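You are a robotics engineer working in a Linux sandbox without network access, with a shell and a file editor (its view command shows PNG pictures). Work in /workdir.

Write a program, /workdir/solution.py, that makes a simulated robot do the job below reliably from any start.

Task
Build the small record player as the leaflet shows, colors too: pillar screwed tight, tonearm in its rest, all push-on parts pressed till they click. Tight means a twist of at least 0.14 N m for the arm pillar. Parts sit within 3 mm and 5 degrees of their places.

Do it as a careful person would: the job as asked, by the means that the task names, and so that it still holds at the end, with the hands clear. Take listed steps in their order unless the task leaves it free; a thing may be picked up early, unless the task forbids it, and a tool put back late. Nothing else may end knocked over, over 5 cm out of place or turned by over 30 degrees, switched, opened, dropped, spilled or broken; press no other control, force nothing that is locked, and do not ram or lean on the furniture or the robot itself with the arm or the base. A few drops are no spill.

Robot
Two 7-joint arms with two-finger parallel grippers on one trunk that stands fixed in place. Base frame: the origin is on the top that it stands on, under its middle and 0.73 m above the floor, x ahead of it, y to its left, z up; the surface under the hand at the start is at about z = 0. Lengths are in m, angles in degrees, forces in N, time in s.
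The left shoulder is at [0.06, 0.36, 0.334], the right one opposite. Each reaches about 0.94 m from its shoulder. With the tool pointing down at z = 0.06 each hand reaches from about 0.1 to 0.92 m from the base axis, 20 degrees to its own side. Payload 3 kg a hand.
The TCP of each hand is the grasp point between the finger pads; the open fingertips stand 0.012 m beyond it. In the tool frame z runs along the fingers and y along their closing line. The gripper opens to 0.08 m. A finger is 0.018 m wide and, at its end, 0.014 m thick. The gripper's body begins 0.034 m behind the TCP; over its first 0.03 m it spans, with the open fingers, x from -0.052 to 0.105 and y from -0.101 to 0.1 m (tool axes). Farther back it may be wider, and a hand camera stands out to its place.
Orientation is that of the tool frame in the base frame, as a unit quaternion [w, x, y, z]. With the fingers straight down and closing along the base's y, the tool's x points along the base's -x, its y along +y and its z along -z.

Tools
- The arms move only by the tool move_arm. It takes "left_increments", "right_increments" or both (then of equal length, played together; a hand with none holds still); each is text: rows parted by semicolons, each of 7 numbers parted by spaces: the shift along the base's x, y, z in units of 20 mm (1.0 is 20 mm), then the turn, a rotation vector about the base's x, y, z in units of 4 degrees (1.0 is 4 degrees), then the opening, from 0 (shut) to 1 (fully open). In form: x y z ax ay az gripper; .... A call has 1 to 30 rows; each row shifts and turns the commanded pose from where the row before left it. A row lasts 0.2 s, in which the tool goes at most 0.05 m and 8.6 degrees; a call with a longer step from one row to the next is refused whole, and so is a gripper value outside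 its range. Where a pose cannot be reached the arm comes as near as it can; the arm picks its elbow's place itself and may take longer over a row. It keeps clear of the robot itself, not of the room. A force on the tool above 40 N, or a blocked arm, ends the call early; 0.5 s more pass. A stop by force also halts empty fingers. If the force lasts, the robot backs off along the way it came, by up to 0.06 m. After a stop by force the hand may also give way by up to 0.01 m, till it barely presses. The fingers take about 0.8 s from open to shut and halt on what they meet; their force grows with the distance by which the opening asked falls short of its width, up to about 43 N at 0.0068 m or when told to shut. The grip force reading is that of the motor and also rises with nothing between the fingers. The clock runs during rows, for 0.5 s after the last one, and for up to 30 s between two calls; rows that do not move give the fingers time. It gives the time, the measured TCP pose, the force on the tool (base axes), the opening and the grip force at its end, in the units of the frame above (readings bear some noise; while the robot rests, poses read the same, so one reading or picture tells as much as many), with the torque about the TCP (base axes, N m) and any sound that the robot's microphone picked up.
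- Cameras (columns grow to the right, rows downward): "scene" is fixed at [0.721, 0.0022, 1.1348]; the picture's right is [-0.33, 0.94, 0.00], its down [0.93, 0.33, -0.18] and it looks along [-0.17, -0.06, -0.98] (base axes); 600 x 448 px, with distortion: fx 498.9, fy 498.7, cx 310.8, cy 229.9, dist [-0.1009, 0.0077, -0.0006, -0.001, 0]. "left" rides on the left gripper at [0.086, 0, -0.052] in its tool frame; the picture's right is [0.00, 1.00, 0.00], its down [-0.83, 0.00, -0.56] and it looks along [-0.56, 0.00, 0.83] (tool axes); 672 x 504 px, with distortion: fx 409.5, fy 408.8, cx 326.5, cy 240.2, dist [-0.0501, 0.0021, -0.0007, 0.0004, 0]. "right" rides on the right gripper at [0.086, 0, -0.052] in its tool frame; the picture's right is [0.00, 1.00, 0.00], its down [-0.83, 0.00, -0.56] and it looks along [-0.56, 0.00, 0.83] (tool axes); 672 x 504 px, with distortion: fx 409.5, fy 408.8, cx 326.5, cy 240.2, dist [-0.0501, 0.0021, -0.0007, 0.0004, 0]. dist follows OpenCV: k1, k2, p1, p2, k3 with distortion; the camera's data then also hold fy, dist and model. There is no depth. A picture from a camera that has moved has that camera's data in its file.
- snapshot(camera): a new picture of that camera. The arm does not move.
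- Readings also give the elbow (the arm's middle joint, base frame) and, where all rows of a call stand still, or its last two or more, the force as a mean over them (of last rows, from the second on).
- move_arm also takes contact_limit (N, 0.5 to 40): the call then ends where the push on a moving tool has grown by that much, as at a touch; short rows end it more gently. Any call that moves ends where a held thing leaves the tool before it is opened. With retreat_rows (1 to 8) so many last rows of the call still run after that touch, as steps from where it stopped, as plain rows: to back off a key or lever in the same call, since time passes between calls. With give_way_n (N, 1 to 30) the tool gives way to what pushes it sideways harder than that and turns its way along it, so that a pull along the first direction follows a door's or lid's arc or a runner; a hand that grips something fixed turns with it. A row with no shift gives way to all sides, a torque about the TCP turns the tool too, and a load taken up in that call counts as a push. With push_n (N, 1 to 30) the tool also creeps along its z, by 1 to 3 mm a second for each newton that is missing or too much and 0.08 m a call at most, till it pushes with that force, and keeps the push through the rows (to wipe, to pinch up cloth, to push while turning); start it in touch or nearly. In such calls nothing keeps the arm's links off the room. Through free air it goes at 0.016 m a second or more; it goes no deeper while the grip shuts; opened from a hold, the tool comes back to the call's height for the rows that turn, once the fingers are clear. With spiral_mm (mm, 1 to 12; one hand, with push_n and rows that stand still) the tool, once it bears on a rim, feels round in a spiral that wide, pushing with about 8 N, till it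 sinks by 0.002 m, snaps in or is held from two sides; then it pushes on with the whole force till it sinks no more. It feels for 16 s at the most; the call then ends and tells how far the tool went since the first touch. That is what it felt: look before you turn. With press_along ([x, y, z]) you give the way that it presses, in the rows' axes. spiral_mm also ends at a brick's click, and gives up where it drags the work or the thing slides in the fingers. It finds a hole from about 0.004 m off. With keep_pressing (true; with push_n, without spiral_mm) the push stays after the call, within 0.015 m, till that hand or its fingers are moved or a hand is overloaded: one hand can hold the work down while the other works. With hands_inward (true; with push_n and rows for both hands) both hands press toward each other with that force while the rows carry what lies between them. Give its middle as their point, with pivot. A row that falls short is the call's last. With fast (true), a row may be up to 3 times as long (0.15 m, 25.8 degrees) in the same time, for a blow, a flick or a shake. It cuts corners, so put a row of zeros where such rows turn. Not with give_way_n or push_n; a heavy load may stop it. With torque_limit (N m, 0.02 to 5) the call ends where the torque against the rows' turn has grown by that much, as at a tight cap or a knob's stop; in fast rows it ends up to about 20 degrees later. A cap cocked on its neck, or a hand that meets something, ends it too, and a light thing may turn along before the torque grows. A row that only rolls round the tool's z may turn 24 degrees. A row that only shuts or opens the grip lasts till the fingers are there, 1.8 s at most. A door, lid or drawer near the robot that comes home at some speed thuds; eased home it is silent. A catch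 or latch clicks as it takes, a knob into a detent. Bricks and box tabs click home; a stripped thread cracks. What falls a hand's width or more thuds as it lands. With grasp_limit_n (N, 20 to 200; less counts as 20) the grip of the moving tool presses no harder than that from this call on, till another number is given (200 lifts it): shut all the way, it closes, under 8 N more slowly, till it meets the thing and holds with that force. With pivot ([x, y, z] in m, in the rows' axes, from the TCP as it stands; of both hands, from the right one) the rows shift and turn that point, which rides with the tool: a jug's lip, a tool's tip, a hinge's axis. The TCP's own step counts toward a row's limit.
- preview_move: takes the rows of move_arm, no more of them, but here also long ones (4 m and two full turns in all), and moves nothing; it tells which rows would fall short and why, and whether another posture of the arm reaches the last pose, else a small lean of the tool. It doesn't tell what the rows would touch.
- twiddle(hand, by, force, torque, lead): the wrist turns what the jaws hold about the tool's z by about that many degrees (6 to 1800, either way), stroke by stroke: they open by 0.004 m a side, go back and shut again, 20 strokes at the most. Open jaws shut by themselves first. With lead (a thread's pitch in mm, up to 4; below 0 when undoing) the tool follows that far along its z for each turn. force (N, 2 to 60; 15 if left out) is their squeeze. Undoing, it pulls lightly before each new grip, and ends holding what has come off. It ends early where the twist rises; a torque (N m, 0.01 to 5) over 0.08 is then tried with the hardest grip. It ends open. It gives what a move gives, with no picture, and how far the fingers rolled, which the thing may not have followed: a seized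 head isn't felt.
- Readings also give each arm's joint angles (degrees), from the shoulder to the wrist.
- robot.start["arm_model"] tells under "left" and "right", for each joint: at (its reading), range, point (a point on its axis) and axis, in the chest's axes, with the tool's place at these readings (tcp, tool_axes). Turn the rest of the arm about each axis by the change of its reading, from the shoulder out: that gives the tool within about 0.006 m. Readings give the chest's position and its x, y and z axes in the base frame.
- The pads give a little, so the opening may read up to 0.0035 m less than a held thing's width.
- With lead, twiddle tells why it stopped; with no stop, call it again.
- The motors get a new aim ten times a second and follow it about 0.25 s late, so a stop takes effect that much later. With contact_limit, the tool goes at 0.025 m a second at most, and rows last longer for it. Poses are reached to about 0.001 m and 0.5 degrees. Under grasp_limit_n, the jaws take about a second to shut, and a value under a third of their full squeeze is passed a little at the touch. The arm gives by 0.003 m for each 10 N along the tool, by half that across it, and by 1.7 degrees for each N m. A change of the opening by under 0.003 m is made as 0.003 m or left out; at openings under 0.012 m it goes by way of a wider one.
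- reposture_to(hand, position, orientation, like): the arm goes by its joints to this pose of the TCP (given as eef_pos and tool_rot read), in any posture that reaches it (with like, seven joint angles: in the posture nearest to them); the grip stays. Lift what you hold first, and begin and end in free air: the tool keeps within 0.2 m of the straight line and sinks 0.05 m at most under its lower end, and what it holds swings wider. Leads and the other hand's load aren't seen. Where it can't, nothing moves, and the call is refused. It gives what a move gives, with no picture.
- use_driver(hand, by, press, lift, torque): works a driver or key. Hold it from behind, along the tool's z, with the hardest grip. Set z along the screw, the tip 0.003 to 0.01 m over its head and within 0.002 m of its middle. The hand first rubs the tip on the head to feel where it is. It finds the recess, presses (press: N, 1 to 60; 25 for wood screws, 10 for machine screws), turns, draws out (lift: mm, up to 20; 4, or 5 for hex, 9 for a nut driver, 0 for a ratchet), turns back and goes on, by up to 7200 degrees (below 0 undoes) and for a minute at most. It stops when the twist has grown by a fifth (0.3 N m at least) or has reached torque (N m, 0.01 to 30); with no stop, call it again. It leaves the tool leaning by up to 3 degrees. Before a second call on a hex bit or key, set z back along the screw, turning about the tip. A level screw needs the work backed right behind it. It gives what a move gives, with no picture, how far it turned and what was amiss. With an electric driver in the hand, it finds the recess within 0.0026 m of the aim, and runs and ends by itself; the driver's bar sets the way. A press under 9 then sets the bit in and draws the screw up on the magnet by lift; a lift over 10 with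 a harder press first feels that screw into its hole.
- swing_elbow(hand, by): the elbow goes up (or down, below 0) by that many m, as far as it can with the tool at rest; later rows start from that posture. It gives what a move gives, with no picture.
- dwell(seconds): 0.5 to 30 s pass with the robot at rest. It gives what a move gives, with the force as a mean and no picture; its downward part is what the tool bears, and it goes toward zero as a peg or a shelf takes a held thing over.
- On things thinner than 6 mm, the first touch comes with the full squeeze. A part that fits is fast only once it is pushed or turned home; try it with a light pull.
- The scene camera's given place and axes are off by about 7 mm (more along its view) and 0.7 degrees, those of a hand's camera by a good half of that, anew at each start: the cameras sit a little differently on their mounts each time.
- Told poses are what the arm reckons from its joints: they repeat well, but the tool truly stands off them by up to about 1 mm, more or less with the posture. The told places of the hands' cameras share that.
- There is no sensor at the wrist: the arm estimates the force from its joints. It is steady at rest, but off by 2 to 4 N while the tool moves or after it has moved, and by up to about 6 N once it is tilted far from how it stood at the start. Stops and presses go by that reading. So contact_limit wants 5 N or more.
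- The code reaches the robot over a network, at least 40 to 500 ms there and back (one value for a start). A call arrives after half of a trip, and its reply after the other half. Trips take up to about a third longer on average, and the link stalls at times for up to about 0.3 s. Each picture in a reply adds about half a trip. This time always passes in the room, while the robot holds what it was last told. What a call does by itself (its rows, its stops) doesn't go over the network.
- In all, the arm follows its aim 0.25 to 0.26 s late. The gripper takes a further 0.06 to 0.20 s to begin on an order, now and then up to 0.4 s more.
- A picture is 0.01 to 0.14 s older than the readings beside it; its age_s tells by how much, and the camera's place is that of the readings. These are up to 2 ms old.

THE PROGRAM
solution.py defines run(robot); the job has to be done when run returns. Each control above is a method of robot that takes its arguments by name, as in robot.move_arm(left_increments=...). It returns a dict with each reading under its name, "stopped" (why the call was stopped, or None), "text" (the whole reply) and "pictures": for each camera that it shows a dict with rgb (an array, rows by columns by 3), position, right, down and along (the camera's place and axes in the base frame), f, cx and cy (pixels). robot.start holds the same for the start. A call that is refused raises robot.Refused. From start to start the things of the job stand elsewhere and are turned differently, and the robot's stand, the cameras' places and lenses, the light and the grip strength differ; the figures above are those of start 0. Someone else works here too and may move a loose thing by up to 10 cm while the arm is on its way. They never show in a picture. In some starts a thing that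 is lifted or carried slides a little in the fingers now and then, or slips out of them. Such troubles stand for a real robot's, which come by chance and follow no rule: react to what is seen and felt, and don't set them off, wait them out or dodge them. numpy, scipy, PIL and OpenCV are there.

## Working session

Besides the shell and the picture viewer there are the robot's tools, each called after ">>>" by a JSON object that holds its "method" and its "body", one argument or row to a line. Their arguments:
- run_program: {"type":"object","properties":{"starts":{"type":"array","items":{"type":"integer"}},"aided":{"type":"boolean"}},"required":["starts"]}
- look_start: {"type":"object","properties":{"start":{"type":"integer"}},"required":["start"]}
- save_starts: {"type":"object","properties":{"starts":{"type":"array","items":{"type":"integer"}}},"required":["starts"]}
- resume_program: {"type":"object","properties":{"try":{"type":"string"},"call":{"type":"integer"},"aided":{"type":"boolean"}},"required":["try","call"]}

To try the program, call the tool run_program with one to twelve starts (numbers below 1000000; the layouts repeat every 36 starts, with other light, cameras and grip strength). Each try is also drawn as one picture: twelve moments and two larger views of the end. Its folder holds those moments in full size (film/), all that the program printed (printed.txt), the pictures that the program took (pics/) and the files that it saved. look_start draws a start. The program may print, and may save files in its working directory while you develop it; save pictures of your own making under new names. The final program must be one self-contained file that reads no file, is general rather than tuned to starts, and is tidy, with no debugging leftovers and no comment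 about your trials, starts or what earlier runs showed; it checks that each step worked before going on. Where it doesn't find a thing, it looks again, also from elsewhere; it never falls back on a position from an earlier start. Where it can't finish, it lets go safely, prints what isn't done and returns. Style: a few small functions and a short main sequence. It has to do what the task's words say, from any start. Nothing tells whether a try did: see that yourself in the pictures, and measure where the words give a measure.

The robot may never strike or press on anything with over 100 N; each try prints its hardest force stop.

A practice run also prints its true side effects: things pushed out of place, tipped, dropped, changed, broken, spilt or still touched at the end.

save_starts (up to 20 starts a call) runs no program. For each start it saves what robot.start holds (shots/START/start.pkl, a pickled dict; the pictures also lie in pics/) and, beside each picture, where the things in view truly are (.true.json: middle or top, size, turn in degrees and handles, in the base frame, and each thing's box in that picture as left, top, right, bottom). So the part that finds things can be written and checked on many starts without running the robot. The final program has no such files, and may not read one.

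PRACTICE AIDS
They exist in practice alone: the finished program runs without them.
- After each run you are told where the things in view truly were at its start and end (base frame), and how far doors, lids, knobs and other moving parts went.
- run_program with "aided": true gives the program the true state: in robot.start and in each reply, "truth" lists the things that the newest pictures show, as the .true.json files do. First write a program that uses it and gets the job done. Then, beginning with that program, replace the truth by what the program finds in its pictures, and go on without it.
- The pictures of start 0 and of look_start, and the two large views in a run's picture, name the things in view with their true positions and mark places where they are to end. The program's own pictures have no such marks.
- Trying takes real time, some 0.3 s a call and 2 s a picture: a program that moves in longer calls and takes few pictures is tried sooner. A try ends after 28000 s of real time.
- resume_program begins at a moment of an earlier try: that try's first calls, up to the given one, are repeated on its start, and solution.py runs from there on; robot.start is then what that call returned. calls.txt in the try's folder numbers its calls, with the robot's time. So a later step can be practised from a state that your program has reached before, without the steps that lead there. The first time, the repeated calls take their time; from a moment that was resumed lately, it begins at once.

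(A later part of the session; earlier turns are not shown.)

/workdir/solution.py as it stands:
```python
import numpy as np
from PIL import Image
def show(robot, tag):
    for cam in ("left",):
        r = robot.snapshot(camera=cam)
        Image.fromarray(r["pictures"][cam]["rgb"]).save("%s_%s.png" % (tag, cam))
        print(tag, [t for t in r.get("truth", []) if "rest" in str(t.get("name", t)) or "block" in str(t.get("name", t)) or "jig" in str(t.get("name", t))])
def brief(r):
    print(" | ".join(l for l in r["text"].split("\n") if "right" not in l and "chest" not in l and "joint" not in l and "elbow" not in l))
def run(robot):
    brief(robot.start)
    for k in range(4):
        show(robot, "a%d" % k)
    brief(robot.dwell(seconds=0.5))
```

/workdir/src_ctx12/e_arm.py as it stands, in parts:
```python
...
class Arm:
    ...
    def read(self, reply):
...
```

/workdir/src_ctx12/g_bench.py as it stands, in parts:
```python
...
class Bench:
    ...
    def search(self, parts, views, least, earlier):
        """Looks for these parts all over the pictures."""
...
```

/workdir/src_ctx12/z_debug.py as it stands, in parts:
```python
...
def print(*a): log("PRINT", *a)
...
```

```bash
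cd /workdir; cat > t_jig2.py <<'E'
import glob,re,numpy as np
np.set_printoptions(suppress=True,precision=1)
n=s=0
for f in sorted(glob.glob('runs/*/log.txt')):
    if f<'runs/015': continue
    t=open(f).read()
    m=re.search(r'==== arm rest.*?(?=====|END)',t,re.S)
    if not m: continue
    for seg in re.split(r'(?=plan_for)',m.group(0)):
        if not re.match(r'plan_for \w+ step .* t0 y',seg): continue
        head=seg.split('\n')[0]
        if 'refit' not in seg: continue
        after=seg[seg.index('refit'):].split('tour')[0]
        ch=re.findall(r'seen_in_hand v\d+ change (\[.*?\])',seg)
        tr=re.findall(r'TRUE d(\[.*?\] t\S+)',seg.split('refit')[0])
        mv=re.findall(r'#\d+ . move (\{.*?\})? p(\[.*?\]) w\S+ F(\[.*?\])',after)
        n+=1; sp='spiral' in after; s+=sp
        print(f[5:-8].replace('_start',':'),re.search(r'lean \S+',head).group(0)[5:],re.search(r'grasp (\[.*?\])',head).group(1),ch[-1:],tr[-1:],' '.join(('S' if 'spiral' in a else 'L')+'%.1f'%np.fromstring(p[1:-1],sep=' ')[2] for a,p,F in mv), re.findall(r'first touch: (\[.*?\])',after))
print(n,s)
E
python t_jig2.py | sed 's/  */ /g' | cut -c1-150
```

```text
015:108 36>54 [-8.3 1.4 37.3] ['[-0.8 -0.1 -0.2]'] ['[-0.5 0.9 -1. ] t1'] L48.8 []
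015:109 42>48 [-8.2 -0.8 35.3] ['[-1.5 -0. 1.1]'] ['[-0. -0.1 -0.7] t0'] L56.7 S46.6 ['[-0.0002, 0.0005, 0.0]']
015:110 31>60 [-10.6 -0. 32.6] ['[-0.6 -0.2 0.8]'] ['[-0.4 0.1 0.7] t0'] L43.6 []
015:112 48>42 [-9.6 2.7 33.3] ['[ 0.8 0.1 -0.2]'] ['[-0.6 0.4 -0.8] t1'] L44.4 []
015:116 42>48 [ 8.2 -0.4 35.3] ['[-0.3 0.1 0.2]'] ['[-1.4 1.3 0. ] t1'] L47.4 []
015:117 48>42 [-8. -0.4 31.1] ['[ 0.5 0.2 -0.1]'] ['[-0.4 -3.1 -0.5] t1'] L53.2 S41.8 ['[-0.0016, 0.0002, -0.0106]']
015:118 36>54 [-7.8 3.1 37.3] ['[-1.1 -0.2 -0.1]'] ['[-0.3 -0.4 -0.1] t1'] L48.7 []
015:121 30>60 [-8.5 -0.9 37. ] ['[-3.4 0.6 -0.5]'] ['[-0.4 -0.8 -2.5] t1'] L49.1 []
015:132 48>42 [-7.9 1. 33.3] ['[-0.2 0.1 0.1]'] ['[-0.3 0.6 -0.4] t1'] L44.9 []
015:134 54>36 [-7.5 2.1 31.3] ['[-0.6 0.2 0.5]'] ['[ 0.6 1.4 -0.1] t0'] L43.2 []
015:140 48>42 [-7.9 -1.2 33.3] ['[-0.5 0. 0.4]'] ['[ 0. -0.4 -0.7] t0'] L55.0 S43.4 ['[-0.0018, -0.0001, 0.0]']
016:147 22>66 [ 0. 6.7 36.7] ['[-0.1 -0.1 3.9]'] ['[ 0.9 -0.8 -0.3] t1'] L57.9 S47.0 ['[-0.0004, -0.0015, -0.0005]']
016:149 31>60 [-10.5 1.3 37. ] ['[-1.2 -0.4 -0.1]'] ['[ 1.7 0.2 -0.2] t2'] L47.2 []
016:150 30>60 [-8.5 -1. 37. ] ['[-0.4 -0.3 -1.1]'] ['[ 0.8 -0.9 0.5] t1'] L48.0 []
016:151 42>48 [-8.1 1.4 35.3] ['[-1.1 0. 2.9]'] ['[-1.2 -0. -2.4] t3'] L48.7 []
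016:155 42>48 [-8.1 -1.2 35.3] ['[-1.4 -0.3 1.1]'] ['[ 0.1 0.1 -1. ] t0'] L46.1 []
016:156 48>42 [-10. -1. 33.3] ['[1.5 0.3 0.8]'] ['[-0.3 0.4 0.3] t1'] L44.3 []
016:158 24>66 [-8.6 -1.4 34.5] ['[-1.1 0. 0.8]'] ['[-1.1 1. -0.8] t0'] L45.7 []
016:159 30>60 [-8.5 1.1 37. ] ['[1.2 1.5 0.6]'] ['[-0.3 -0.6 -0.4] t1'] L50.0 []
016:160 30>60 [-8.5 1.4 37. ] ['[-0.2 0.1 0.3]'] ['[-1.3 0.2 -1.2] t1'] L49.4 []
016:173 20>54 [-7.9 3.1 35.1] ['[-0.7 0.2 -0.1]'] ['[ 0.2 -0.4 0. ] t1'] L45.9 []
017:198 48>42 [-7.9 1.3 31.1] ['[ 0.8 0.3 -0.5]'] ['[-0.5 1. -0.5] t0'] L52.8 S42.1 ['[-0.0012, -0.0014, 0.0001]']
017:199 27>48 [-9.4 4.1 37.5] ['[0.9 0.3 0.7]'] ['[0.7 0.2 1. ] t0'] L49.1 []
017:200 25>66 [-10.7 0.2 39. ] ['[-0.9 -0.2 -0.3]'] ['[-0.9 0.3 -0.8] t1'] L50.3 []
017:201 16>60 [-7.6 4.1 37. ] ['[ 0.6 0.1 -0.3]'] ['[1. 0. 0.8] t0'] L58.5 S47.8 ['[-0.0007, 0.0002, -0.0105]']
017:202 24>66 [-8.7 1. 34.5] ['[-0.2 0.1 0.4]'] ['[-0.6 -0.3 -0.4] t0'] L45.9 []
017:203 24>66 [-8.7 1.1 34.5] ['[-0.3 -0. 0.3]'] ['[-1.4 1.8 0.2] t1'] L51.0 L52.0 []
017:203 24>66 [-8.6 1.4 34.5] ['[-0.6 0. 0.5]'] ['[-1.7 0.1 0.4] t0'] L45.6 []
017:205 48>42 [-9.9 -1.5 31.1] ['[ 0.5 -0.2 -0.7]'] ['[ 0.9 1.7 -0.1] t0'] L50.8 S41.1 ['[-0.0017, 0.0013, 0.0002]']
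017:207 36>54 [-8. -2.7 37.3] ['[-1.1 0.1 -1. ]'] ['[ 0.2 0.6 -0.2] t1'] L48.7 []
017:208 30>60 [-8.5 1. 37. ] ['[-1.3 0.3 0.7]'] ['[ 0.3 -0.8 -0.6] t2'] L71.8 L58.7 S47.8 ['[-0.0002, -0.0003, -0.0002]']
018:210 40>48 [-0.1 6.2 33.1] ['[-0.5 0. 0.5]'] ['[-1.2 -1.8 -0.9] t1'] L45.4 []
018:211 24>66 [-8.6 -1.4 30.1] ['[-5.9 -0.3 3.2]'] ['[ 2. -0.4 -6.9] t0'] L42.4 []
018:213 22>66 [ 7.7 7.5 30.1] ['[-0.3 -0. -0. ]'] ['[-0.7 -0.7 -0.3] t1'] L41.5 []
018:214 30>60 [-8.5 -1.3 37. ] ['[-2.4 -0.7 -0.3]'] ['[ 1.2 -1.5 -1.2] t1'] L49.1 []
018:215 24>66 [-10.7 -0.1 39. ] ['[ 0.3 -0.1 0. ]'] ['[-0.1 -0.8 1.3] t1'] L62.7 S50.7 ['[-0.0005, 0.0019, -0.0121]']
018:219 47>42 [ 1.9 5.7 31.1] ['[ 0.7 0.9 -0.6]'] ['[-0.3 0.6 -1.3] t1'] L54.7 S42.7 ['[-0.0014, 0.0029, -0.0116]']
018:228 23>66 [-1. 10.7 39. ] ['[-1.5 -0.4 1.1]'] ['[-0.7 -0.5 -0.6] t1'] L50.9 []
018:229 30>60 [-8.5 -1. 37. ] ['[ 1. -0.2 3.7]'] ['[-0.9 -0.6 -0.7] t0'] L49.1 []
018:233 42>48 [-7.7 2.9 35.3] ['[-0.8 0.2 0.8]'] ['[-0.4 -0.1 -0.6] t0'] L45.5 []
018:248 30>60 [-8.5 1.4 37. ] ['[-1.3 -0.5 -2.3]'] ['[ 0. -0.2 0.4] t1'] L47.7 []
019:254 42>48 [-8.2 -0.8 35.3] ['[-1.5 -0.5 -1.3]'] ['[ 0.1 -0.2 -0.1] t0'] L46.3 []
019:255 46>42 [ 0.2 -6. 31.1] ['[ 0.4 -0.3 -0.4]'] ['[ 0.6 2.1 -0. ] t0'] L41.9 []
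019:257 24>66 [-8.7 0.2 34.5] ['[ 0. -0.1 0. ]'] ['[ 1.3 0.1 -0.3] t0'] L45.5 []
019:260 42>48 [-7.9 2.3 35.3] ['[-1.6 -0.4 0.8]'] ['[-1.8 0.1 -0.6] t0'] L47.4 []
019:260 42>48 [ 7.9 -2.3 35.3] ['[-1.1 -0.5 1. ]'] ['[-1.2 0.1 -0.5] t0'] L46.5 []
019:264 22>66 [ 0.3 6.7 36.7] ['[-1.2 -0.1 0.7]'] ['[-0.7 0.6 -0.6] t0'] L48.4 []
019:269 42>48 [-8.2 -0.3 35.3] ['[-1. -0.2 0.4]'] ['[ 1.1 -0.2 -0.2] t1'] L47.2 []
019:271 27>48 [-7.5 3.3 35.3] ['[ 0.1 0.4 -0.5]'] ['[ 0.1 -0.3 1. ] t0'] L45.6 []
019:281 20>54 [-7.8 3.1 35.1] ['[-0.9 0.4 -0.9]'] ['[ 1.1 0.8 -0.9] t0'] L46.8 []
019:284 25>66 [-10.2 -3.4 39. ] ['[-1. -0.8 -0.9]'] ['[-0.9 0. -1.3] t4'] L62.4 S49.4 ['[-0.0017, -0.0011, -0.0129]']
019:287 24>66 [-10.7 -0. 39. ] ['[ 0.3 0.1 -0.2]'] ['[-0.2 0.1 0.2] t0'] L60.1 S48.9 ['[-0.0003, -0.0002, -0.0111]']
024:121 30>60 [-8.5 -0.9 37. ] ['[-0. 0. -0.6]'] ['[-0.1 -0.8 0.2] t1'] L48.8 []
024:197 36>54 [ 8. 2.6 37.3] ['[-0.6 -0.2 0.3]'] ['[ 0.2 1.1 -0.5] t1'] L49.2 []
024:202 24>66 [-8.7 1. 34.5] ['[-0.9 0.1 0.1]'] ['[-0.1 -0.2 0.2] t1'] L45.8 []
024:207 42>48 [ 7.3 3.8 35.3] ['[-2.6 0.9 -1.8]'] ['[ 0.3 0.5 -0.1] t0'] L47.5 []
024:211 30>60 [-8.5 -1.4 37. ] ['[ 0.4 -0.1 -0.6]'] ['[ 0.3 -0.2 1.1] t0'] L48.5 []
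024:72 30>60 [-8.5 1.4 37. ] ['[-0.3 1.1 0.7]'] ['[0.5 0.4 0. ] t0'] L48.5 []
024:74 41>48 [-8.2 -0.7 35.3] ['[-2.1 -0.5 -1.7]'] ['[ 0.6 -0.3 0.8] t1'] L46.6 []
024:74 34>54 [ 0.1 6.4 35.1] ['[-0. -0.8 -0.3]'] ['[0.9 0. 0.7] t0'] L47.2 []
024:77 24>66 [-8.4 -2.4 36.7] ['[-1.2 -0.3 -0.4]'] ['[-0.3 0.2 -0.6] t1'] L48.8 []
024:80 42>48 [-8.2 1. 35.3] ['[-1.4 -0.1 -1.9]'] ['[ 1.3 -0.2 0.8] t0'] L47.3 []
024:83 42>48 [-8.1 -1.2 35.3] ['[-0.8 -0.2 -0.4]'] ['[-0.4 1. -0. ] t1'] L47.7 []
036:340 30>60 [-8.5 1.4 37. ] ['[ 0.8 1.1 -2.1]'] [] L48.5 []
036:343 24>48 [-6.9 4.5 35.3] ['[-1.3 -0.6 -0.9]'] [] L58.3 L50.6 S46.3 ['[0.0007, 0.0017, 0.0001]']
036:344 42>48 [-8.1 -1.2 35.3] ['[-0.1 0. -0.9]'] [] L46.0 []
036:345 16>60 [-7.6 4.1 37. ] ['[-1.5 -0. -0.9]'] [] L48.8 []
036:346 24>66 [-8.7 1. 34.5] ['[-0.6 0. 0.1]'] [] L55.0 L54.6 S44.7 ['[-0.0015, 0.0, 0.0]']
036:347 30>60 [-8.5 1. 37. ] ['[ 0.1 0.6 -0.8]'] [] L48.1 []
036:348 47>42 [-10. 0.8 33.3] ['[-1.7 0.2 -0.3]'] [] L45.7 []
036:349 48>42 [-9.9 -1.6 31.1] ['[-2. -0. 1.1]'] [] L42.9 []
036:350 30>60 [-8.4 1.7 37. ] ['[-0.7 -0.6 0.2]'] [] L47.5 []
036:351 36>54 [-8.2 1.8 37.3] ['[-0.3 -1. -1.1]'] [] L58.5 L48.9 []
036:351 30>60 [-8.6 0.1 37. ] ['[-0.9 0. -0. ]'] [] L48.3 []
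74 14
```

```bash
cd /workdir; for r in 026 027 028 029 030 031 032; do echo "--- $r"; head -3 runs/${r}_*/calls.txt | tr '\n' ';'; echo; cut -c1-260 runs/${r}_*/printed.txt | head -14; done
```

```text
--- 026
1 2.0 s reposture_to;2 3.9 s reposture_to;3 4.0 s snapshot;
time_s: 622.0
left_eef_pos: [0.3917, 0.2119, 0.0489]
left_tool_rot: [-0.256, 0.747, 0.435, 0.432]
left_wrist_force: [0.3, -1.7, 1.8]
left_mean force: [0.37, -1.62, 1.86]
left_wrist_torque: [0.08, 0.05, 0.34]
left_gripper_width: 0.0469
left_finger_force: 0.1
left_joint angles: [46.3, 24.4, -0.2, 144.6, -67.5, 63.9, -12.1]
left_elbow: [0.202, 0.2108, 0.588]
right_eef_pos: [0.3301, -0.6201, 0.3498]
right_tool_rot: [-0.001, 0.0, 1.0, 0.0]
right_wrist_force: [0.8, 0.9, 0.0]
right_mean force: [0.88, 0.82, -0.01]
--- 027
1 2.0 s reposture_to;2 3.9 s reposture_to;3 4.0 s snapshot;
   620.6 [0.3917, 0.2119, 0.0489] [0.4, -1.6, 2.2] [0.09, 0.06, 0.34] 0.015 stopped in row 12 (left hand): the force on the tool changed by as much as was asked; the commanded pose now lies on the row's line, as far along as the tool got []
held [('kit tonearm', [0.459, 0.173, 0.02], 82.0, 0, [0.009, 0.03]), ('arm rest', [0.396, 0.22, 0.039], 163.0, 2, [0.011, 0.068])]
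   622.6 [0.3917, 0.2119, 0.0489] [0.4, -1.5, 2.0] [0.08, 0.04, 0.35] 0.015 None []
held 1 s [('kit tonearm', [0.459, 0.173, 0.02], 82.0, 0, [0.009, 0.03]), ('arm rest', [0.396, 0.22, 0.039], 163.0, 2, [0.011, 0.068])]
   624.0 [0.3917, 0.2119, 0.0489] [0.4, -1.6, 1.8] [0.08, 0.07, 0.35] 0.0189 None []
open 0.24 [('kit tonearm', [0.459, 0.173, 0.02], 82.0, 0, [0.009, 0.03]), ('arm rest', [0.395, 0.22, 0.039], 158.0, 0, [0.011, 0.067])]
   625.3 [0.3917, 0.2119, 0.0489] [0.4, -1.6, 1.8] [0.04, 0.07, 0.36] 0.0238 None []
open 0.30 [('kit tonearm', [0.459, 0.173, 0.02], 82.0, 0, [0.009, 0.03]), ('arm rest', [0.395, 0.22, 0.039], 158.0, 0, [0.011, 0.067])]
   626.6 [0.3917, 0.2119, 0.0489] [0.4, -1.6, 1.8] [0.05, 0.04, 0.34] 0.0318 None []
open 0.40 [('kit tonearm', [0.459, 0.173, 0.02], 82.0, 0, [0.009, 0.03]), ('arm rest', [0.395, 0.22, 0.039], 158.0, 0, [0.011, 0.067])]
   628.0 [0.3917, 0.2119, 0.0489] [0.3, -1.6, 1.8] [0.06, 0.05, 0.33] 0.0399 None []
open 0.50 [('kit tonearm', [0.459, 0.173, 0.02], 82.0, 0, [0.009, 0.03]), ('arm rest', [0.395, 0.22, 0.039], 158.0, 0, [0.011, 0.067])]
   629.3 [0.3917, 0.2119, 0.0489] [0.4, -1.6, 1.8] [0.07, 0.05, 0.36] 0.0469 None []
open 0.59 [('kit tonearm', [0.459, 0.173, 0.02], 82.0, 0, [0.009, 0.03]), ('arm rest', [0.395, 0.22, 0.039], 158.0, 0, [0.011, 0.067])]
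--- 028
1 2.0 s reposture_to;2 3.9 s reposture_to;3 4.0 s snapshot;
open 0 [('kit tonearm', [0.459, 0.173, 0.02], 82.0, 0, [0.009, 0.03]), ('arm rest', [0.388, 0.218, 0.034], 177.0, 5, [0.005, 0.063]), ('brown project board', [0.531, -0.1, 0.012], 90.0, 0, [0.0, 0.023])]
   624.9 [0.3785, 0.2527, 0.0934] [0.1, -2.5, 1.0] 0.0476 None []
blown [('kit tonearm', [0.462, 0.178, 0.02], 81.0, 0, [0.009, 0.03]), ('arm rest', [0.385, 0.222, 0.039], -161.0, 0, [0.011, 0.067])]
--- 029
1 2.0 s reposture_to;2 3.9 s reposture_to;3 4.0 s snapshot;
   621.9 [0.3917, 0.2119, 0.0489] [0.4, -1.6, 1.8] 0.0469 0.0 None []
open 0 [([0.388, 0.218, 0.034], 177.0, 5), ([0.531, -0.1, 0.012], 90.0, 0)]
open 1 [([0.386, 0.221, 0.039], -161.0, 1)]
open 2 [([0.385, 0.222, 0.039], -161.0, 1)]
open 3 [([0.385, 0.221, 0.039], -161.0, 2)]
open 4 [([0.386, 0.222, 0.039], -161.0, 0)]
open 5 [([0.386, 0.222, 0.039], -161.0, 0)]
open 6 [([0.385, 0.221, 0.04], -161.0, 2)]
open 7 [([0.384, 0.222, 0.04], -160.0, 1)]
open 8 [([0.385, 0.222, 0.04], -161.0, 1)]
   627.0 [0.3787, 0.2527, 0.0934] [0.1, -2.5, 1.0] 0.0476 0.0 None []
--- 030
1 2.0 s reposture_to;2 3.9 s reposture_to;3 4.0 s snapshot;
   622.0 [0.3917, 0.2119, 0.0489] [0.5, -1.6, 1.9] 0.015 41.8 None []
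   623.3 [0.3917, 0.2119, 0.0489] [0.4, -1.7, 1.8] 0.042 0.1 None []
open 0 [([0.396, 0.22, 0.039], 165.0, 0), ([0.531, -0.1, 0.012], 90.0, 0)]
open 1 [([0.396, 0.22, 0.039], 165.0, 0), ([0.531, -0.1, 0.012], 90.0, 0)]
   627.1 [0.3917, 0.2119, 0.0489] [0.4, -1.6, 1.8] 0.042 0.2 None []
end [([0.396, 0.22, 0.039], 165.0, 0), ([0.531, -0.1, 0.012], 90.0, 0)]
--- 031
1 2.0 s reposture_to;2 3.9 s reposture_to;3 4.0 s snapshot;
   622.0 [0.3917, 0.2119, 0.0489] [0.5, -1.6, 1.9] 0.015 41.8 None []
   623.3 [0.3917, 0.2119, 0.0489] [0.4, -1.7, 1.8] 0.0469 0.1 None []
open 0 [([0.396, 0.22, 0.039], 165.0, 0), ([0.531, -0.1, 0.012], 90.0, 0)]
open 1 [([0.396, 0.22, 0.039], 165.0, 0), ([0.531, -0.1, 0.012], 90.0, 0)]
   627.1 [0.3917, 0.2119, 0.0489] [0.4, -1.6, 1.8] 0.0469 0.2 None []
end [([0.396, 0.22, 0.039], 165.0, 0), ([0.531, -0.1, 0.012], 90.0, 0)]
--- 032
1 2.0 s reposture_to;2 3.9 s reposture_to;3 4.0 s snapshot;
   818.3 [0.3915, 0.2126, 0.049] [0.8, -1.9, 2.0] 0.0469 0.1 None []
49 [([0.396, 0.221, 0.039], 144.0, 0), ([0.531, -0.1, 0.012], 90.0, 0)]
   1014.4 [0.3921, 0.2112, 0.0488] [-0.4, -2.2, 0.1] 0.0465 0.1 None []
99 [([0.396, 0.22, 0.039], 147.0, 0), ([0.531, -0.1, 0.012], 90.0, 0)]
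   1209.2 [0.3916, 0.2124, 0.0492] [0.8, -2.6, 1.1] 0.0465 0.1 None []
149 [([0.396, 0.22, 0.039], 169.0, 0), ([0.531, -0.1, 0.012], 90.0, 0)]
   1404.2 [0.3919, 0.2121, 0.0487] [0.6, -2.2, 1.7] 0.0465 0.0 None []
199 [([0.396, 0.22, 0.039], 172.0, 0), ([0.531, -0.1, 0.012], 90.0, 0)]
   1598.4 [0.3916, 0.2118, 0.0487] [1.0, -2.0, 2.3] 0.0469 0.1 None []
249 [([0.395, 0.219, 0.039], 177.0, 0), ([0.531, -0.1, 0.012], 90.0, 0)]
```

```bash
cd /workdir; cat > x_jig.py <<'E'
import numpy as np
def show(robot, tag):
    r = robot.snapshot(camera="left")
    print(tag, [(t["centre"], t["yaw"], t.get("tilt")) for t in r.get("truth", []) if "rest" in t["name"]])
def brief(r):
    print("  ", r["time_s"], r["left_eef_pos"], r["left_wrist_force"], r["left_gripper_width"], r["stopped"], [l for l in r["text"].split("\n") if "heard" in l])
E
cat x_jig.py > solution.py; cat >> solution.py <<'E'
def run(robot):
    brief(robot.move_arm(left_increments="0 0 0 0 0 0 0.5875"))
    for k in range(3):
        show(robot, k)
E
```

```text
(no output)
```

>>> {"method": "resume_program", "body": {
  "try": "038_start361",
  "call": 443,
  "aided": true
}}

```text
start 361: the program ran to its end; ended at 841 s after 4 calls; force stops 0; side effects: none; picture: runs/041_start361/film.png
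truly, at the start (base frame, m): idler wheel middle [0.526, -0.315, 0.014], turned 10.0 degrees; bearing bush middle [0.36, -0.149, 0.02], turned 79.0 degrees; player platter middle [0.354, -0.441, 0.029], turned -7.0 degrees; record weight middle [0.511, -0.419, 0.018], turned -92.0 degrees; kit tonearm middle [0.411, 0.159, 0.02], turned 100.0 degrees; speaker unit middle [0.619, 0.218, 0.022], turned 80.0 degrees; motor pulley middle [0.658, -0.512, 0.01], turned -82.0 degrees; idler cap middle [0.652, -0.064, 0.014], turned -21.0 degrees; arm pillar middle [0.385, -0.071, 0.023], turned 113.0 degrees; pivot cap middle [0.372, 0.057, 0.016], turned 44.0 degrees; ribbed knob middle [0.589, 0.106, 0.019], turned 169.0 degrees; ribbed knob middle [0.677, 0.12, 0.019], turned 24.0 degrees; player plinth middle [0.516, -0.1, 0.058], turned 90.0 degrees; brown project board middle [0.531, -0.1, 0.012], turned 90.0 degrees; toy fish middle [0.553, -0.565, 0.013], turned 175.0 degrees; address label middle [0.41, -0.61, 0.077], turned 90.0 degrees
truly, at the end (base frame, m): player platter middle [0.516, -0.172, 0.07], turned 2.0 degrees; record weight middle [0.515, -0.172, 0.101], turned -98.0 degrees; kit tonearm middle [0.411, 0.159, 0.02], turned 100.0 degrees; speaker unit middle [0.619, 0.218, 0.022], turned 79.0 degrees; arm pillar middle [0.384, -0.071, 0.023], turned 113.0 degrees; arm rest middle [0.404, 0.214, 0.039], turned 160.0 degrees; pivot cap middle [0.372, 0.057, 0.016], turned 44.0 degrees; speaker grille middle [0.494, 0.34, 0.009], turned 32.0 degrees; ribbed knob middle [0.589, 0.106, 0.019], turned 169.0 degrees; ribbed knob middle [0.677, 0.12, 0.019], turned 24.0 degrees; red shorts middle [0.346, 0.479, 0.034], its own corners (two of the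 hem, then the upper outer ends) [[0.392, 0.469, 0.001], [0.383, 0.598, 0.001], [0.279, 0.597, 0.005], [0.253, 0.449, 0.002]], the middle of its top edge [0.326, 0.555, 0.001], 18% lying open; address label middle [0.41, -0.61, 0.077], turned 90.0 degrees; label feeder middle [0.384, -0.61, 0.04], turned 90.0 degrees; small record player leaflet middle [0.195, -0.041, 0.133], turned 90.0 degrees; player plinth middle [0.516, -0.1, 0.058], turned 90.0 degrees; brown project board middle [0.531, -0.1, 0.012], turned 90.0 degrees
   840.4 [0.3985, 0.2253, 0.0485] [-1.2, -0.9, 2.4] 0.0471 None []
0 [([0.403, 0.214, 0.039], 160.0, 1)]
1 [([0.403, 0.214, 0.039], 160.0, 0)]
2 [([0.403, 0.214, 0.039], 157.0, 1)]
```

```bash
cd /workdir; cat x_jig.py > solution.py; cat >> solution.py <<'E'
def state(robot):
    r = robot.snapshot(camera="left")
    return [(t["centre"], t["yaw"], t.get("tilt"), t["foot_top_z"]) for t in r.get("truth", []) if "rest" in t["name"]]
def run(robot):
    p0 = np.array(robot.start["left_eef_pos"]) + (0.0024, 0.001, 0)
    brief(robot.move_arm(left_increments="0 0 0 0 0 0 0.24"))
    show(robot, "small")
    r = robot.move_arm(left_increments="0 0 0 0 0 0 0.5875")
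    show(robot, "wide")
    for k in range(25):
        d = (p0 - r["left_eef_pos"]) * 50
        robot.move_arm(left_increments="%.4f %.4f %.4f 0 0 0 0.5875;0 0 0 0 0 0 0.5875;0 0 0 0 0 0 0" % tuple(d))
        r = robot.move_arm(left_increments=";".join(["0 0 0 0 0 0 0"] * 10), push_n=10, spiral_mm=4, press_along=[0, 0, -1])
        a = state(robot)
        f = r["left_wrist_force"]
        r = robot.move_arm(left_increments="0 0 0 0 0 0 0.5875")
        b = state(robot)
        print(k, f, a, "->", b[0][:3] if b else b)
        if not b or np.linalg.norm(np.array(b[0][0]) - (0.3965, 0.22, 0.039)) > 0.003 or r["stopped"]:
            brief(r); return
E
```

```text
(no output)
```

>>> {"method": "resume_program", "body": {
  "try": "038_start361",
  "call": 443,
  "aided": true
}}

```text
start 361: the program ran to its end; ended at 977 s after 54 calls; force stops 1, the hardest at 1244 N; side effects: none; picture: runs/042_start361/film.png
truly, at the start (base frame, m): idler wheel middle [0.526, -0.315, 0.014], turned 10.0 degrees; bearing bush middle [0.36, -0.149, 0.02], turned 79.0 degrees; player platter middle [0.354, -0.441, 0.029], turned -7.0 degrees; record weight middle [0.511, -0.419, 0.018], turned -92.0 degrees; kit tonearm middle [0.411, 0.159, 0.02], turned 100.0 degrees; speaker unit middle [0.619, 0.218, 0.022], turned 80.0 degrees; motor pulley middle [0.658, -0.512, 0.01], turned -82.0 degrees; idler cap middle [0.652, -0.064, 0.014], turned -21.0 degrees; arm pillar middle [0.385, -0.071, 0.023], turned 113.0 degrees; pivot cap middle [0.372, 0.057, 0.016], turned 44.0 degrees; ribbed knob middle [0.589, 0.106, 0.019], turned 169.0 degrees; ribbed knob middle [0.677, 0.12, 0.019], turned 24.0 degrees; player plinth middle [0.516,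 -0.1, 0.058], turned 90.0 degrees; brown project board middle [0.531, -0.1, 0.012], turned 90.0 degrees; toy fish middle [0.553, -0.565, 0.013], turned 175.0 degrees; address label middle [0.41, -0.61, 0.077], turned 90.0 degrees
truly, at the end (base frame, m): player platter middle [0.516, -0.172, 0.07], turned 2.0 degrees; record weight middle [0.515, -0.172, 0.101], turned -98.0 degrees; kit tonearm middle [0.411, 0.159, 0.02], turned 100.0 degrees; counterweight middle [0.49, 0.241, 0.016], turned 90.0 degrees; speaker unit middle [0.619, 0.218, 0.022], turned 79.0 degrees; arm pillar middle [0.384, -0.072, 0.023], turned 113.0 degrees; arm rest middle [0.32, 0.155, 0.008], turned 133.0 degrees; pivot cap middle [0.372, 0.057, 0.016], turned 44.0 degrees; speaker grille middle [0.494, 0.34, 0.009], turned 32.0 degrees; ribbed knob middle [0.589, 0.106, 0.019], turned 169.0 degrees; ribbed knob middle [0.677, 0.12, 0.019], turned 24.0 degrees; red shorts middle [0.346, 0.479, 0.034], its own corners (two of the hem, then the upper outer ends) [[0.392, 0.469, 0.001], [0.383, 0.598, 0.001], [0.279, 0.597, 0.005], [0.253, 0.449, 0.002]], the middle of its top edge [0.326, 0.555, 0.001], 18% lying open; address label middle [0.41, -0.61, 0.077], turned 90.0 degrees; label feeder middle [0.384, -0.61, 0.04], turned 90.0 degrees; player plinth middle [0.516, -0.1, 0.058], turned 90.0 degrees; small record player leaflet middle [0.195, -0.041, 0.133], turned 90.0 degrees
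   840.7 [0.3985, 0.2253, 0.0485] [-1.2, -0.7, 2.3] 0.0191 None []
small [([0.396, 0.22, 0.039], -34.0, 2)]
wide [([0.396, 0.22, 0.039], -34.0, 0)]
0 [-2.2, -0.5, 3.4] [([0.395, 0.221, 0.039], -35.0, 2, [0.011, 0.068])] -> ([0.396, 0.22, 0.039], -40.0, 0)
1 [-5.4, 5.3, 8.7] [([0.396, 0.221, 0.039], -32.0, 1, [0.011, 0.067])] -> ([0.396, 0.22, 0.039], -32.0, 0)
2 [-0.5, 1.8, 4.5] [([0.395, 0.219, 0.039], -33.0, 1, [0.011, 0.067])] -> ([0.396, 0.219, 0.039], -39.0, 0)
3 [-5.2, 3.9, 11.5] [([0.395, 0.22, 0.039], -31.0, 2, [0.011, 0.068])] -> ([0.396, 0.22, 0.039], -32.0, 0)
4 [-1.2, 0.3, 1.1] [([0.395, 0.22, 0.039], -32.0, 2, [0.011, 0.068])] -> ([0.396, 0.22, 0.039], -38.0, 0)
5 [-5.3, -2.4, 11.4] [([0.396, 0.222, 0.039], -30.0, 3, [0.011, 0.068])] -> ([0.396, 0.221, 0.039], -31.0, 0)
6 [-1.6, 0.4, 2.6] [([0.394, 0.219, 0.04], -31.0, 4, [0.011, 0.068])] -> ([0.396, 0.22, 0.039], -32.0, 0)
7 [-3.6, 0.6, 4.6] [([0.394, 0.221, 0.039], -31.0, 3, [0.011, 0.068])] -> ([0.396, 0.22, 0.039], -40.0, 0)
8 [-1.7, 0.5, 2.9] [([0.394, 0.221, 0.04], -40.0, 4, [0.011, 0.068])] -> ([0.397, 0.22, 0.039], -43.0, 0)
9 [-3.1, 1.5, 4.7] [([0.394, 0.221, 0.04], -46.0, 6, [0.011, 0.069])] -> ([0.319, 0.156, 0.01], 131.0, 95)
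   977.0 [0.4252, 0.2445, 0.0737] [-2.7, -0.3, 1.3] 0.0471 stopped in row 1 (left hand): the force on the tool passed its limit at 1244 N (the readings are from after the stop); the commanded pose is now the measured one ['heard: thud']
```

```bash
cd /workdir; cat >> x_jig.py <<'E'
def state(r):
    return [(t["centre"], t.get("tilt")) for t in r.get("truth", []) if "rest" in t["name"]]
def row(d, g, t=(0, 0, 0)):
    return " ".join("%.4f" % v for v in (*np.array(d) / 20, *np.array(t) / 4, g / 80))
def bench(robot, variant, count, seed, lo=2.5, hi=4.5, every=6):
    rng, Z = np.random.default_rng(seed), np.zeros(3)
    p0 = np.array(robot.start["left_eef_pos"]) * 1000 + (2.4, 1, 0)
    robot.move_arm(left_increments=row(Z, 19.2))
    r = robot.move_arm(left_increments=row(Z, 47))
    tilts = []
    for k in range(count):
        a = rng.uniform(0, 2 * np.pi)
        d = np.r_[np.array([np.cos(a), np.sin(a)]) * rng.uniform(lo, hi), rng.uniform(-0.8, 0.8)]
        back = p0 - np.array(r["left_eef_pos"]) * 1000
        turn = np.degrees(np.cross((0, 0, 1), d) / 32)
        r = robot.move_arm(left_increments=";".join([row(back, 47), row(Z, 0), row(d, 0, turn), row(Z, 0)]))
        if k % every == 0:
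            tilts.append(state(robot.snapshot(camera="left"))[0][1])
        good = abs(r["left_gripper_width"] - 0.015) < 0.002
        replies = variant(robot, r["left_gripper_width"] * 1000)
        r = robot.move_arm(left_increments=row(-d, 47, -turn))
        if not good or any(q["stopped"] or "heard" in q["text"] for q in replies + [r]):
            print("EVENT", k, good, d); [brief(q) for q in replies + [r]]; break
    print(k, tilts); show(robot, "end")
E
cat x_jig.py > solution.py; cat >> solution.py <<'E'
def run(robot):
    Z = np.zeros(3)
    bench(robot, lambda robot, w: [robot.move_arm(left_increments=";".join(row(Z, g) for g in (w + 1.5, w + 1.5, w + 4.5, w + 4.5, w + 7.5, 47)))], 120, 1)
E
```

```text
(no output)
```

>>> {"method": "resume_program", "body": {
  "try": "038_start361",
  "call": 443,
  "aided": true
}}

```text
start 361: the program ran to its end; ended at 860 s after 13 calls; force stops 0; side effects: rp rest on the floor; picture: runs/043_start361/film.png
truly, at the start (base frame, m): idler wheel middle [0.526, -0.315, 0.014], turned 10.0 degrees; bearing bush middle [0.36, -0.149, 0.02], turned 79.0 degrees; player platter middle [0.354, -0.441, 0.029], turned -7.0 degrees; record weight middle [0.511, -0.419, 0.018], turned -92.0 degrees; kit tonearm middle [0.411, 0.159, 0.02], turned 100.0 degrees; speaker unit middle [0.619, 0.218, 0.022], turned 80.0 degrees; motor pulley middle [0.658, -0.512, 0.01], turned -82.0 degrees; idler cap middle [0.652, -0.064, 0.014], turned -21.0 degrees; arm pillar middle [0.385, -0.071, 0.023], turned 113.0 degrees; pivot cap middle [0.372, 0.057, 0.016], turned 44.0 degrees; ribbed knob middle [0.589, 0.106, 0.019], turned 169.0 degrees; ribbed knob middle [0.677, 0.12, 0.019], turned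 24.0 degrees; player plinth middle [0.516, -0.1, 0.058], turned 90.0 degrees; brown project board middle [0.531, -0.1, 0.012], turned 90.0 degrees; toy fish middle [0.553, -0.565, 0.013], turned 175.0 degrees; address label middle [0.41, -0.61, 0.077], turned 90.0 degrees
truly, at the end (base frame, m): player platter middle [0.517, -0.167, 0.07], turned 2.0 degrees; record weight middle [0.518, -0.167, 0.101], turned -95.0 degrees; kit tonearm middle [0.418, 0.167, 0.02], turned 100.0 degrees; counterweight middle [0.498, 0.248, 0.016], turned 91.0 degrees; speaker unit middle [0.625, 0.222, 0.022], turned 78.0 degrees; arm pillar middle [0.389, -0.067, 0.023], turned -68.0 degrees; pivot cap middle [0.377, 0.066, 0.016], turned 43.0 degrees; speaker grille middle [0.494, 0.34, 0.009], turned 32.0 degrees; ribbed knob middle [0.594, 0.111, 0.019], turned 169.0 degrees; ribbed knob middle [0.682, 0.123, 0.019], turned 23.0 degrees; red shorts middle [0.346, 0.479, 0.034], its own corners (two of the hem, then the upper outer ends) [[0.392, 0.469, 0.001], [0.383, 0.598, 0.001], [0.279, 0.597, 0.005], [0.253, 0.449, 0.002]], the middle of its top edge [0.326, 0.555, 0.001], 18% lying open; address label middle [0.41, -0.61, 0.077], turned 90.0 degrees; label feeder middle [0.384, -0.61, 0.04], turned 90.0 degrees; small record player leaflet middle [0.195, -0.041, 0.133], turned 90.0 degrees; player plinth middle [0.518, -0.095, 0.058], turned 89.0 degrees; brown project board middle [0.533, -0.095, 0.012], turned 89.0 degrees
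EVENT 2 True [ 1.55650935 -2.93070738  0.0793499 ]
   858.4 [0.4026, 0.2233, 0.0492] [-3.3, -0.8, 2.5] 0.0466 None ['heard: thud, thud']
   859.2 [0.4008, 0.2262, 0.0489] [-3.8, -1.4, 2.7] 0.0466 None ['heard: thud, thud, thud, thud']
2 [8]
end [([0.769, -1.742, -0.722], 108.0, 90)]
```

```bash
cd /workdir; cat >> x_jig.py <<'E'
def pivots(robot, variants, seed, every=5):
    rng, Z = np.random.default_rng(seed), np.zeros(3)
    p0 = np.array(robot.start["left_eef_pos"]) * 1000 + (1.0, -0.7, 0)
    robot.move_arm(left_increments=row(Z, 19.2))
    r = robot.move_arm(left_increments=row(Z, 47))
    for name, count, variant in variants:
        tilts = []
        for k in range(count):
            d = np.array([-0.606, -0.795, 0]) * rng.uniform(3.2, 4.4) * (1, -1)[k % 3 == 2] + np.r_[np.array([-0.79, 0.61]) * rng.uniform(-1, 1), rng.uniform(-0.3, 0.5)]
            back = p0 - np.array(r["left_eef_pos"]) * 1000
            r = robot.move_arm(left_increments=";".join([row(back, 24), row(Z, 0), row(d / 2, 0), row(d / 2, 0), row(Z, 0)]))
            if k % every == 0:
                tilts.append(state(robot.snapshot(camera="left"))[0][1])
            good = abs(r["left_gripper_width"] - 0.015) < 0.002
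            replies = variant(robot, r["left_gripper_width"] * 1000)
            r = replies[-1]
            if not good or any(q["stopped"] or "heard" in q["text"] for q in replies):
                print("EVENT", name, k, good, d, tilts); [brief(q) for q in replies]; show(robot, "end"); return
        print(name, "ok", count, tilts); show(robot, "end")
Z = np.zeros(3)
quick = lambda robot, w: [robot.move_arm(left_increments=row(Z, 47))]
eased = lambda robot, w: [robot.move_arm(left_increments=";".join(row(Z, g) for g in [w + 1.3] * 5 + [w + 4.4, w + 4.4, 30]))]
E
cat x_jig.py > solution.py; cat >> solution.py <<'E'
def run(robot):
    pivots(robot, [("eased", 45, eased), ("quick", 30, quick)], 2)
E
```

```text
(no output)
```

>>> {"method": "resume_program", "body": {
  "try": "038_start361",
  "call": 443,
  "aided": true
}}

```text
start 361: the program ran to its end; ended at 847 s after 6 calls; force stops 0; side effects: none; picture: runs/044_start361/film.png
truly, at the start (base frame, m): idler wheel middle [0.526, -0.315, 0.014], turned 10.0 degrees; bearing bush middle [0.36, -0.149, 0.02], turned 79.0 degrees; player platter middle [0.354, -0.441, 0.029], turned -7.0 degrees; record weight middle [0.511, -0.419, 0.018], turned -92.0 degrees; kit tonearm middle [0.411, 0.159, 0.02], turned 100.0 degrees; speaker unit middle [0.619, 0.218, 0.022], turned 80.0 degrees; motor pulley middle [0.658, -0.512, 0.01], turned -82.0 degrees; idler cap middle [0.652, -0.064, 0.014], turned -21.0 degrees; arm pillar middle [0.385, -0.071, 0.023], turned 113.0 degrees; pivot cap middle [0.372, 0.057, 0.016], turned 44.0 degrees; ribbed knob middle [0.589, 0.106, 0.019], turned 169.0 degrees; ribbed knob middle [0.677, 0.12, 0.019], turned 24.0 degrees; player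 plinth middle [0.516, -0.1, 0.058], turned 90.0 degrees; brown project board middle [0.531, -0.1, 0.012], turned 90.0 degrees; toy fish middle [0.553, -0.565, 0.013], turned 175.0 degrees; address label middle [0.41, -0.61, 0.077], turned 90.0 degrees
truly, at the end (base frame, m): player platter middle [0.516, -0.172, 0.07], turned 2.0 degrees; record weight middle [0.515, -0.172, 0.101], turned -98.0 degrees; kit tonearm middle [0.411, 0.159, 0.02], turned 100.0 degrees; speaker unit middle [0.619, 0.218, 0.022], turned 79.0 degrees; arm pillar middle [0.384, -0.071, 0.023], turned 113.0 degrees; arm rest middle [0.396, 0.219, 0.039], turned -34.0 degrees; pivot cap middle [0.372, 0.057, 0.016], turned 44.0 degrees; speaker grille middle [0.494, 0.34, 0.009], turned 32.0 degrees; ribbed knob middle [0.589, 0.106, 0.019], turned 169.0 degrees; ribbed knob middle [0.677, 0.12, 0.019], turned 24.0 degrees; red shorts middle [0.346, 0.479, 0.034], its own corners (two of the hem, then the upper outer ends) [[0.392, 0.469, 0.001], [0.383, 0.598, 0.001], [0.279, 0.597, 0.005], [0.253, 0.449, 0.002]], the middle of its top edge [0.326, 0.555, 0.001], 18% lying open; address label middle [0.41, -0.61, 0.077], turned 90.0 degrees; label feeder middle [0.384, -0.61, 0.04], turned 90.0 degrees; small record player leaflet middle [0.195, -0.041, 0.133], turned 90.0 degrees; player plinth middle [0.516, -0.1, 0.058], turned 90.0 degrees; brown project board middle [0.531, -0.1, 0.012], turned 90.0 degrees
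EVENT eased 0 False [-1.81106035 -3.03941878  0.35138059] [3]
   846.7 [0.3983, 0.2231, 0.0487] [-1.8, 1.2, 2.3] 0.0301 None []
end [([0.396, 0.219, 0.039], -34.0, 0)]
```

```bash
cd /workdir; python - <<'E'
s=open('x_jig.py').read()
s=s.replace('''            r = robot.move_arm(left_increments=";".join([row(back, 24), row(Z, 0), row(d / 2, 0), row(d / 2, 0), row(Z, 0)]))
''','''            robot.move_arm(left_increments=row(back, 24))
            robot.move_arm(left_increments=row(Z, 0))
            r = robot.move_arm(left_increments=";".join([row(d / 2, 0), row(d / 2, 0), row(Z, 0)]))
            if k < 3: brief(r)
''').replace('''            good = abs(r["left_gripper_width"] - 0.015) < 0.002
            replies = variant(robot, r["left_gripper_width"] * 1000)
            r = replies''','''            good = abs(r["left_gripper_width"] - 0.016) < 0.004
            replies = variant(robot, r["left_gripper_width"] * 1000)
            r = replies''')
open('x_jig.py','w').write(s)
E
cat x_jig.py > solution.py; cat >> solution.py <<'E'
def run(robot):
    pivots(robot, [("eased", 45, eased), ("quick", 30, quick)], 2)
E
```

```text
(no output)
```

>>> {"method": "resume_program", "body": {
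  "try": "038_start361",
  "call": 443,
  "aided": true
}}

```text
start 361: the program ran to its end; ended at 939 s after 71 calls; force stops 0; side effects: none; picture: runs/045_start361/film.png
truly, at the start (base frame, m): idler wheel middle [0.526, -0.315, 0.014], turned 10.0 degrees; bearing bush middle [0.36, -0.149, 0.02], turned 79.0 degrees; player platter middle [0.354, -0.441, 0.029], turned -7.0 degrees; record weight middle [0.511, -0.419, 0.018], turned -92.0 degrees; kit tonearm middle [0.411, 0.159, 0.02], turned 100.0 degrees; speaker unit middle [0.619, 0.218, 0.022], turned 80.0 degrees; motor pulley middle [0.658, -0.512, 0.01], turned -82.0 degrees; idler cap middle [0.652, -0.064, 0.014], turned -21.0 degrees; arm pillar middle [0.385, -0.071, 0.023], turned 113.0 degrees; pivot cap middle [0.372, 0.057, 0.016], turned 44.0 degrees; ribbed knob middle [0.589, 0.106, 0.019], turned 169.0 degrees; ribbed knob middle [0.677, 0.12, 0.019], turned 24.0 degrees; player plinth middle [0.516, -0.1, 0.058], turned 90.0 degrees; brown project board middle [0.531, -0.1, 0.012], turned 90.0 degrees; toy fish middle [0.553, -0.565, 0.013], turned 175.0 degrees; address label middle [0.41, -0.61, 0.077], turned 90.0 degrees
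truly, at the end (base frame, m): player platter middle [0.516, -0.172, 0.07], turned 2.0 degrees; record weight middle [0.515, -0.172, 0.101], turned -98.0 degrees; kit tonearm middle [0.411, 0.159, 0.02], turned 100.0 degrees; speaker unit middle [0.619, 0.218, 0.022], turned 80.0 degrees; arm pillar middle [0.384, -0.072, 0.023], turned 113.0 degrees; arm rest middle [0.388, 0.212, 0.041], turned -75.0 degrees; pivot cap middle [0.372, 0.057, 0.016], turned 44.0 degrees; speaker grille middle [0.494, 0.34, 0.009], turned 32.0 degrees; ribbed knob middle [0.589, 0.106, 0.019], turned 169.0 degrees; ribbed knob middle [0.677, 0.12, 0.019], turned 24.0 degrees; red shorts middle [0.346, 0.479, 0.034], its own corners (two of the hem, then the upper outer ends) [[0.392, 0.469, 0.001], [0.383, 0.598, 0.001], [0.279, 0.597, 0.005], [0.253, 0.449, 0.002]], the middle of its top edge [0.326, 0.555, 0.001], 18% lying open; address label middle [0.41, -0.61, 0.077], turned 90.0 degrees; label feeder middle [0.384, -0.61, 0.04], turned 90.0 degrees; small record player leaflet middle [0.195, -0.041, 0.133], turned 90.0 degrees; player plinth middle [0.516, -0.1, 0.058], turned 90.0 degrees; brown project board middle [0.531, -0.1, 0.012], turned 90.0 degrees
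   845.3 [0.3983, 0.2224, 0.0489] [-2.6, 3.1, 3.0] 0.0178 None []
   851.4 [0.3978, 0.2225, 0.049] [-3.1, 2.3, 4.2] 0.0178 None []
   857.3 [0.4013, 0.2262, 0.0489] [-4.7, -1.4, 1.9] 0.0178 None []
EVENT eased 15 False [-2.22180829 -2.83957943 -0.12702129] [3, 3, 4, 28]
   938.6 [0.3978, 0.2216, 0.0482] [-1.2, -0.2, 4.2] 0.0301 None []
end [([0.388, 0.212, 0.041], -75.0, 31)]
```

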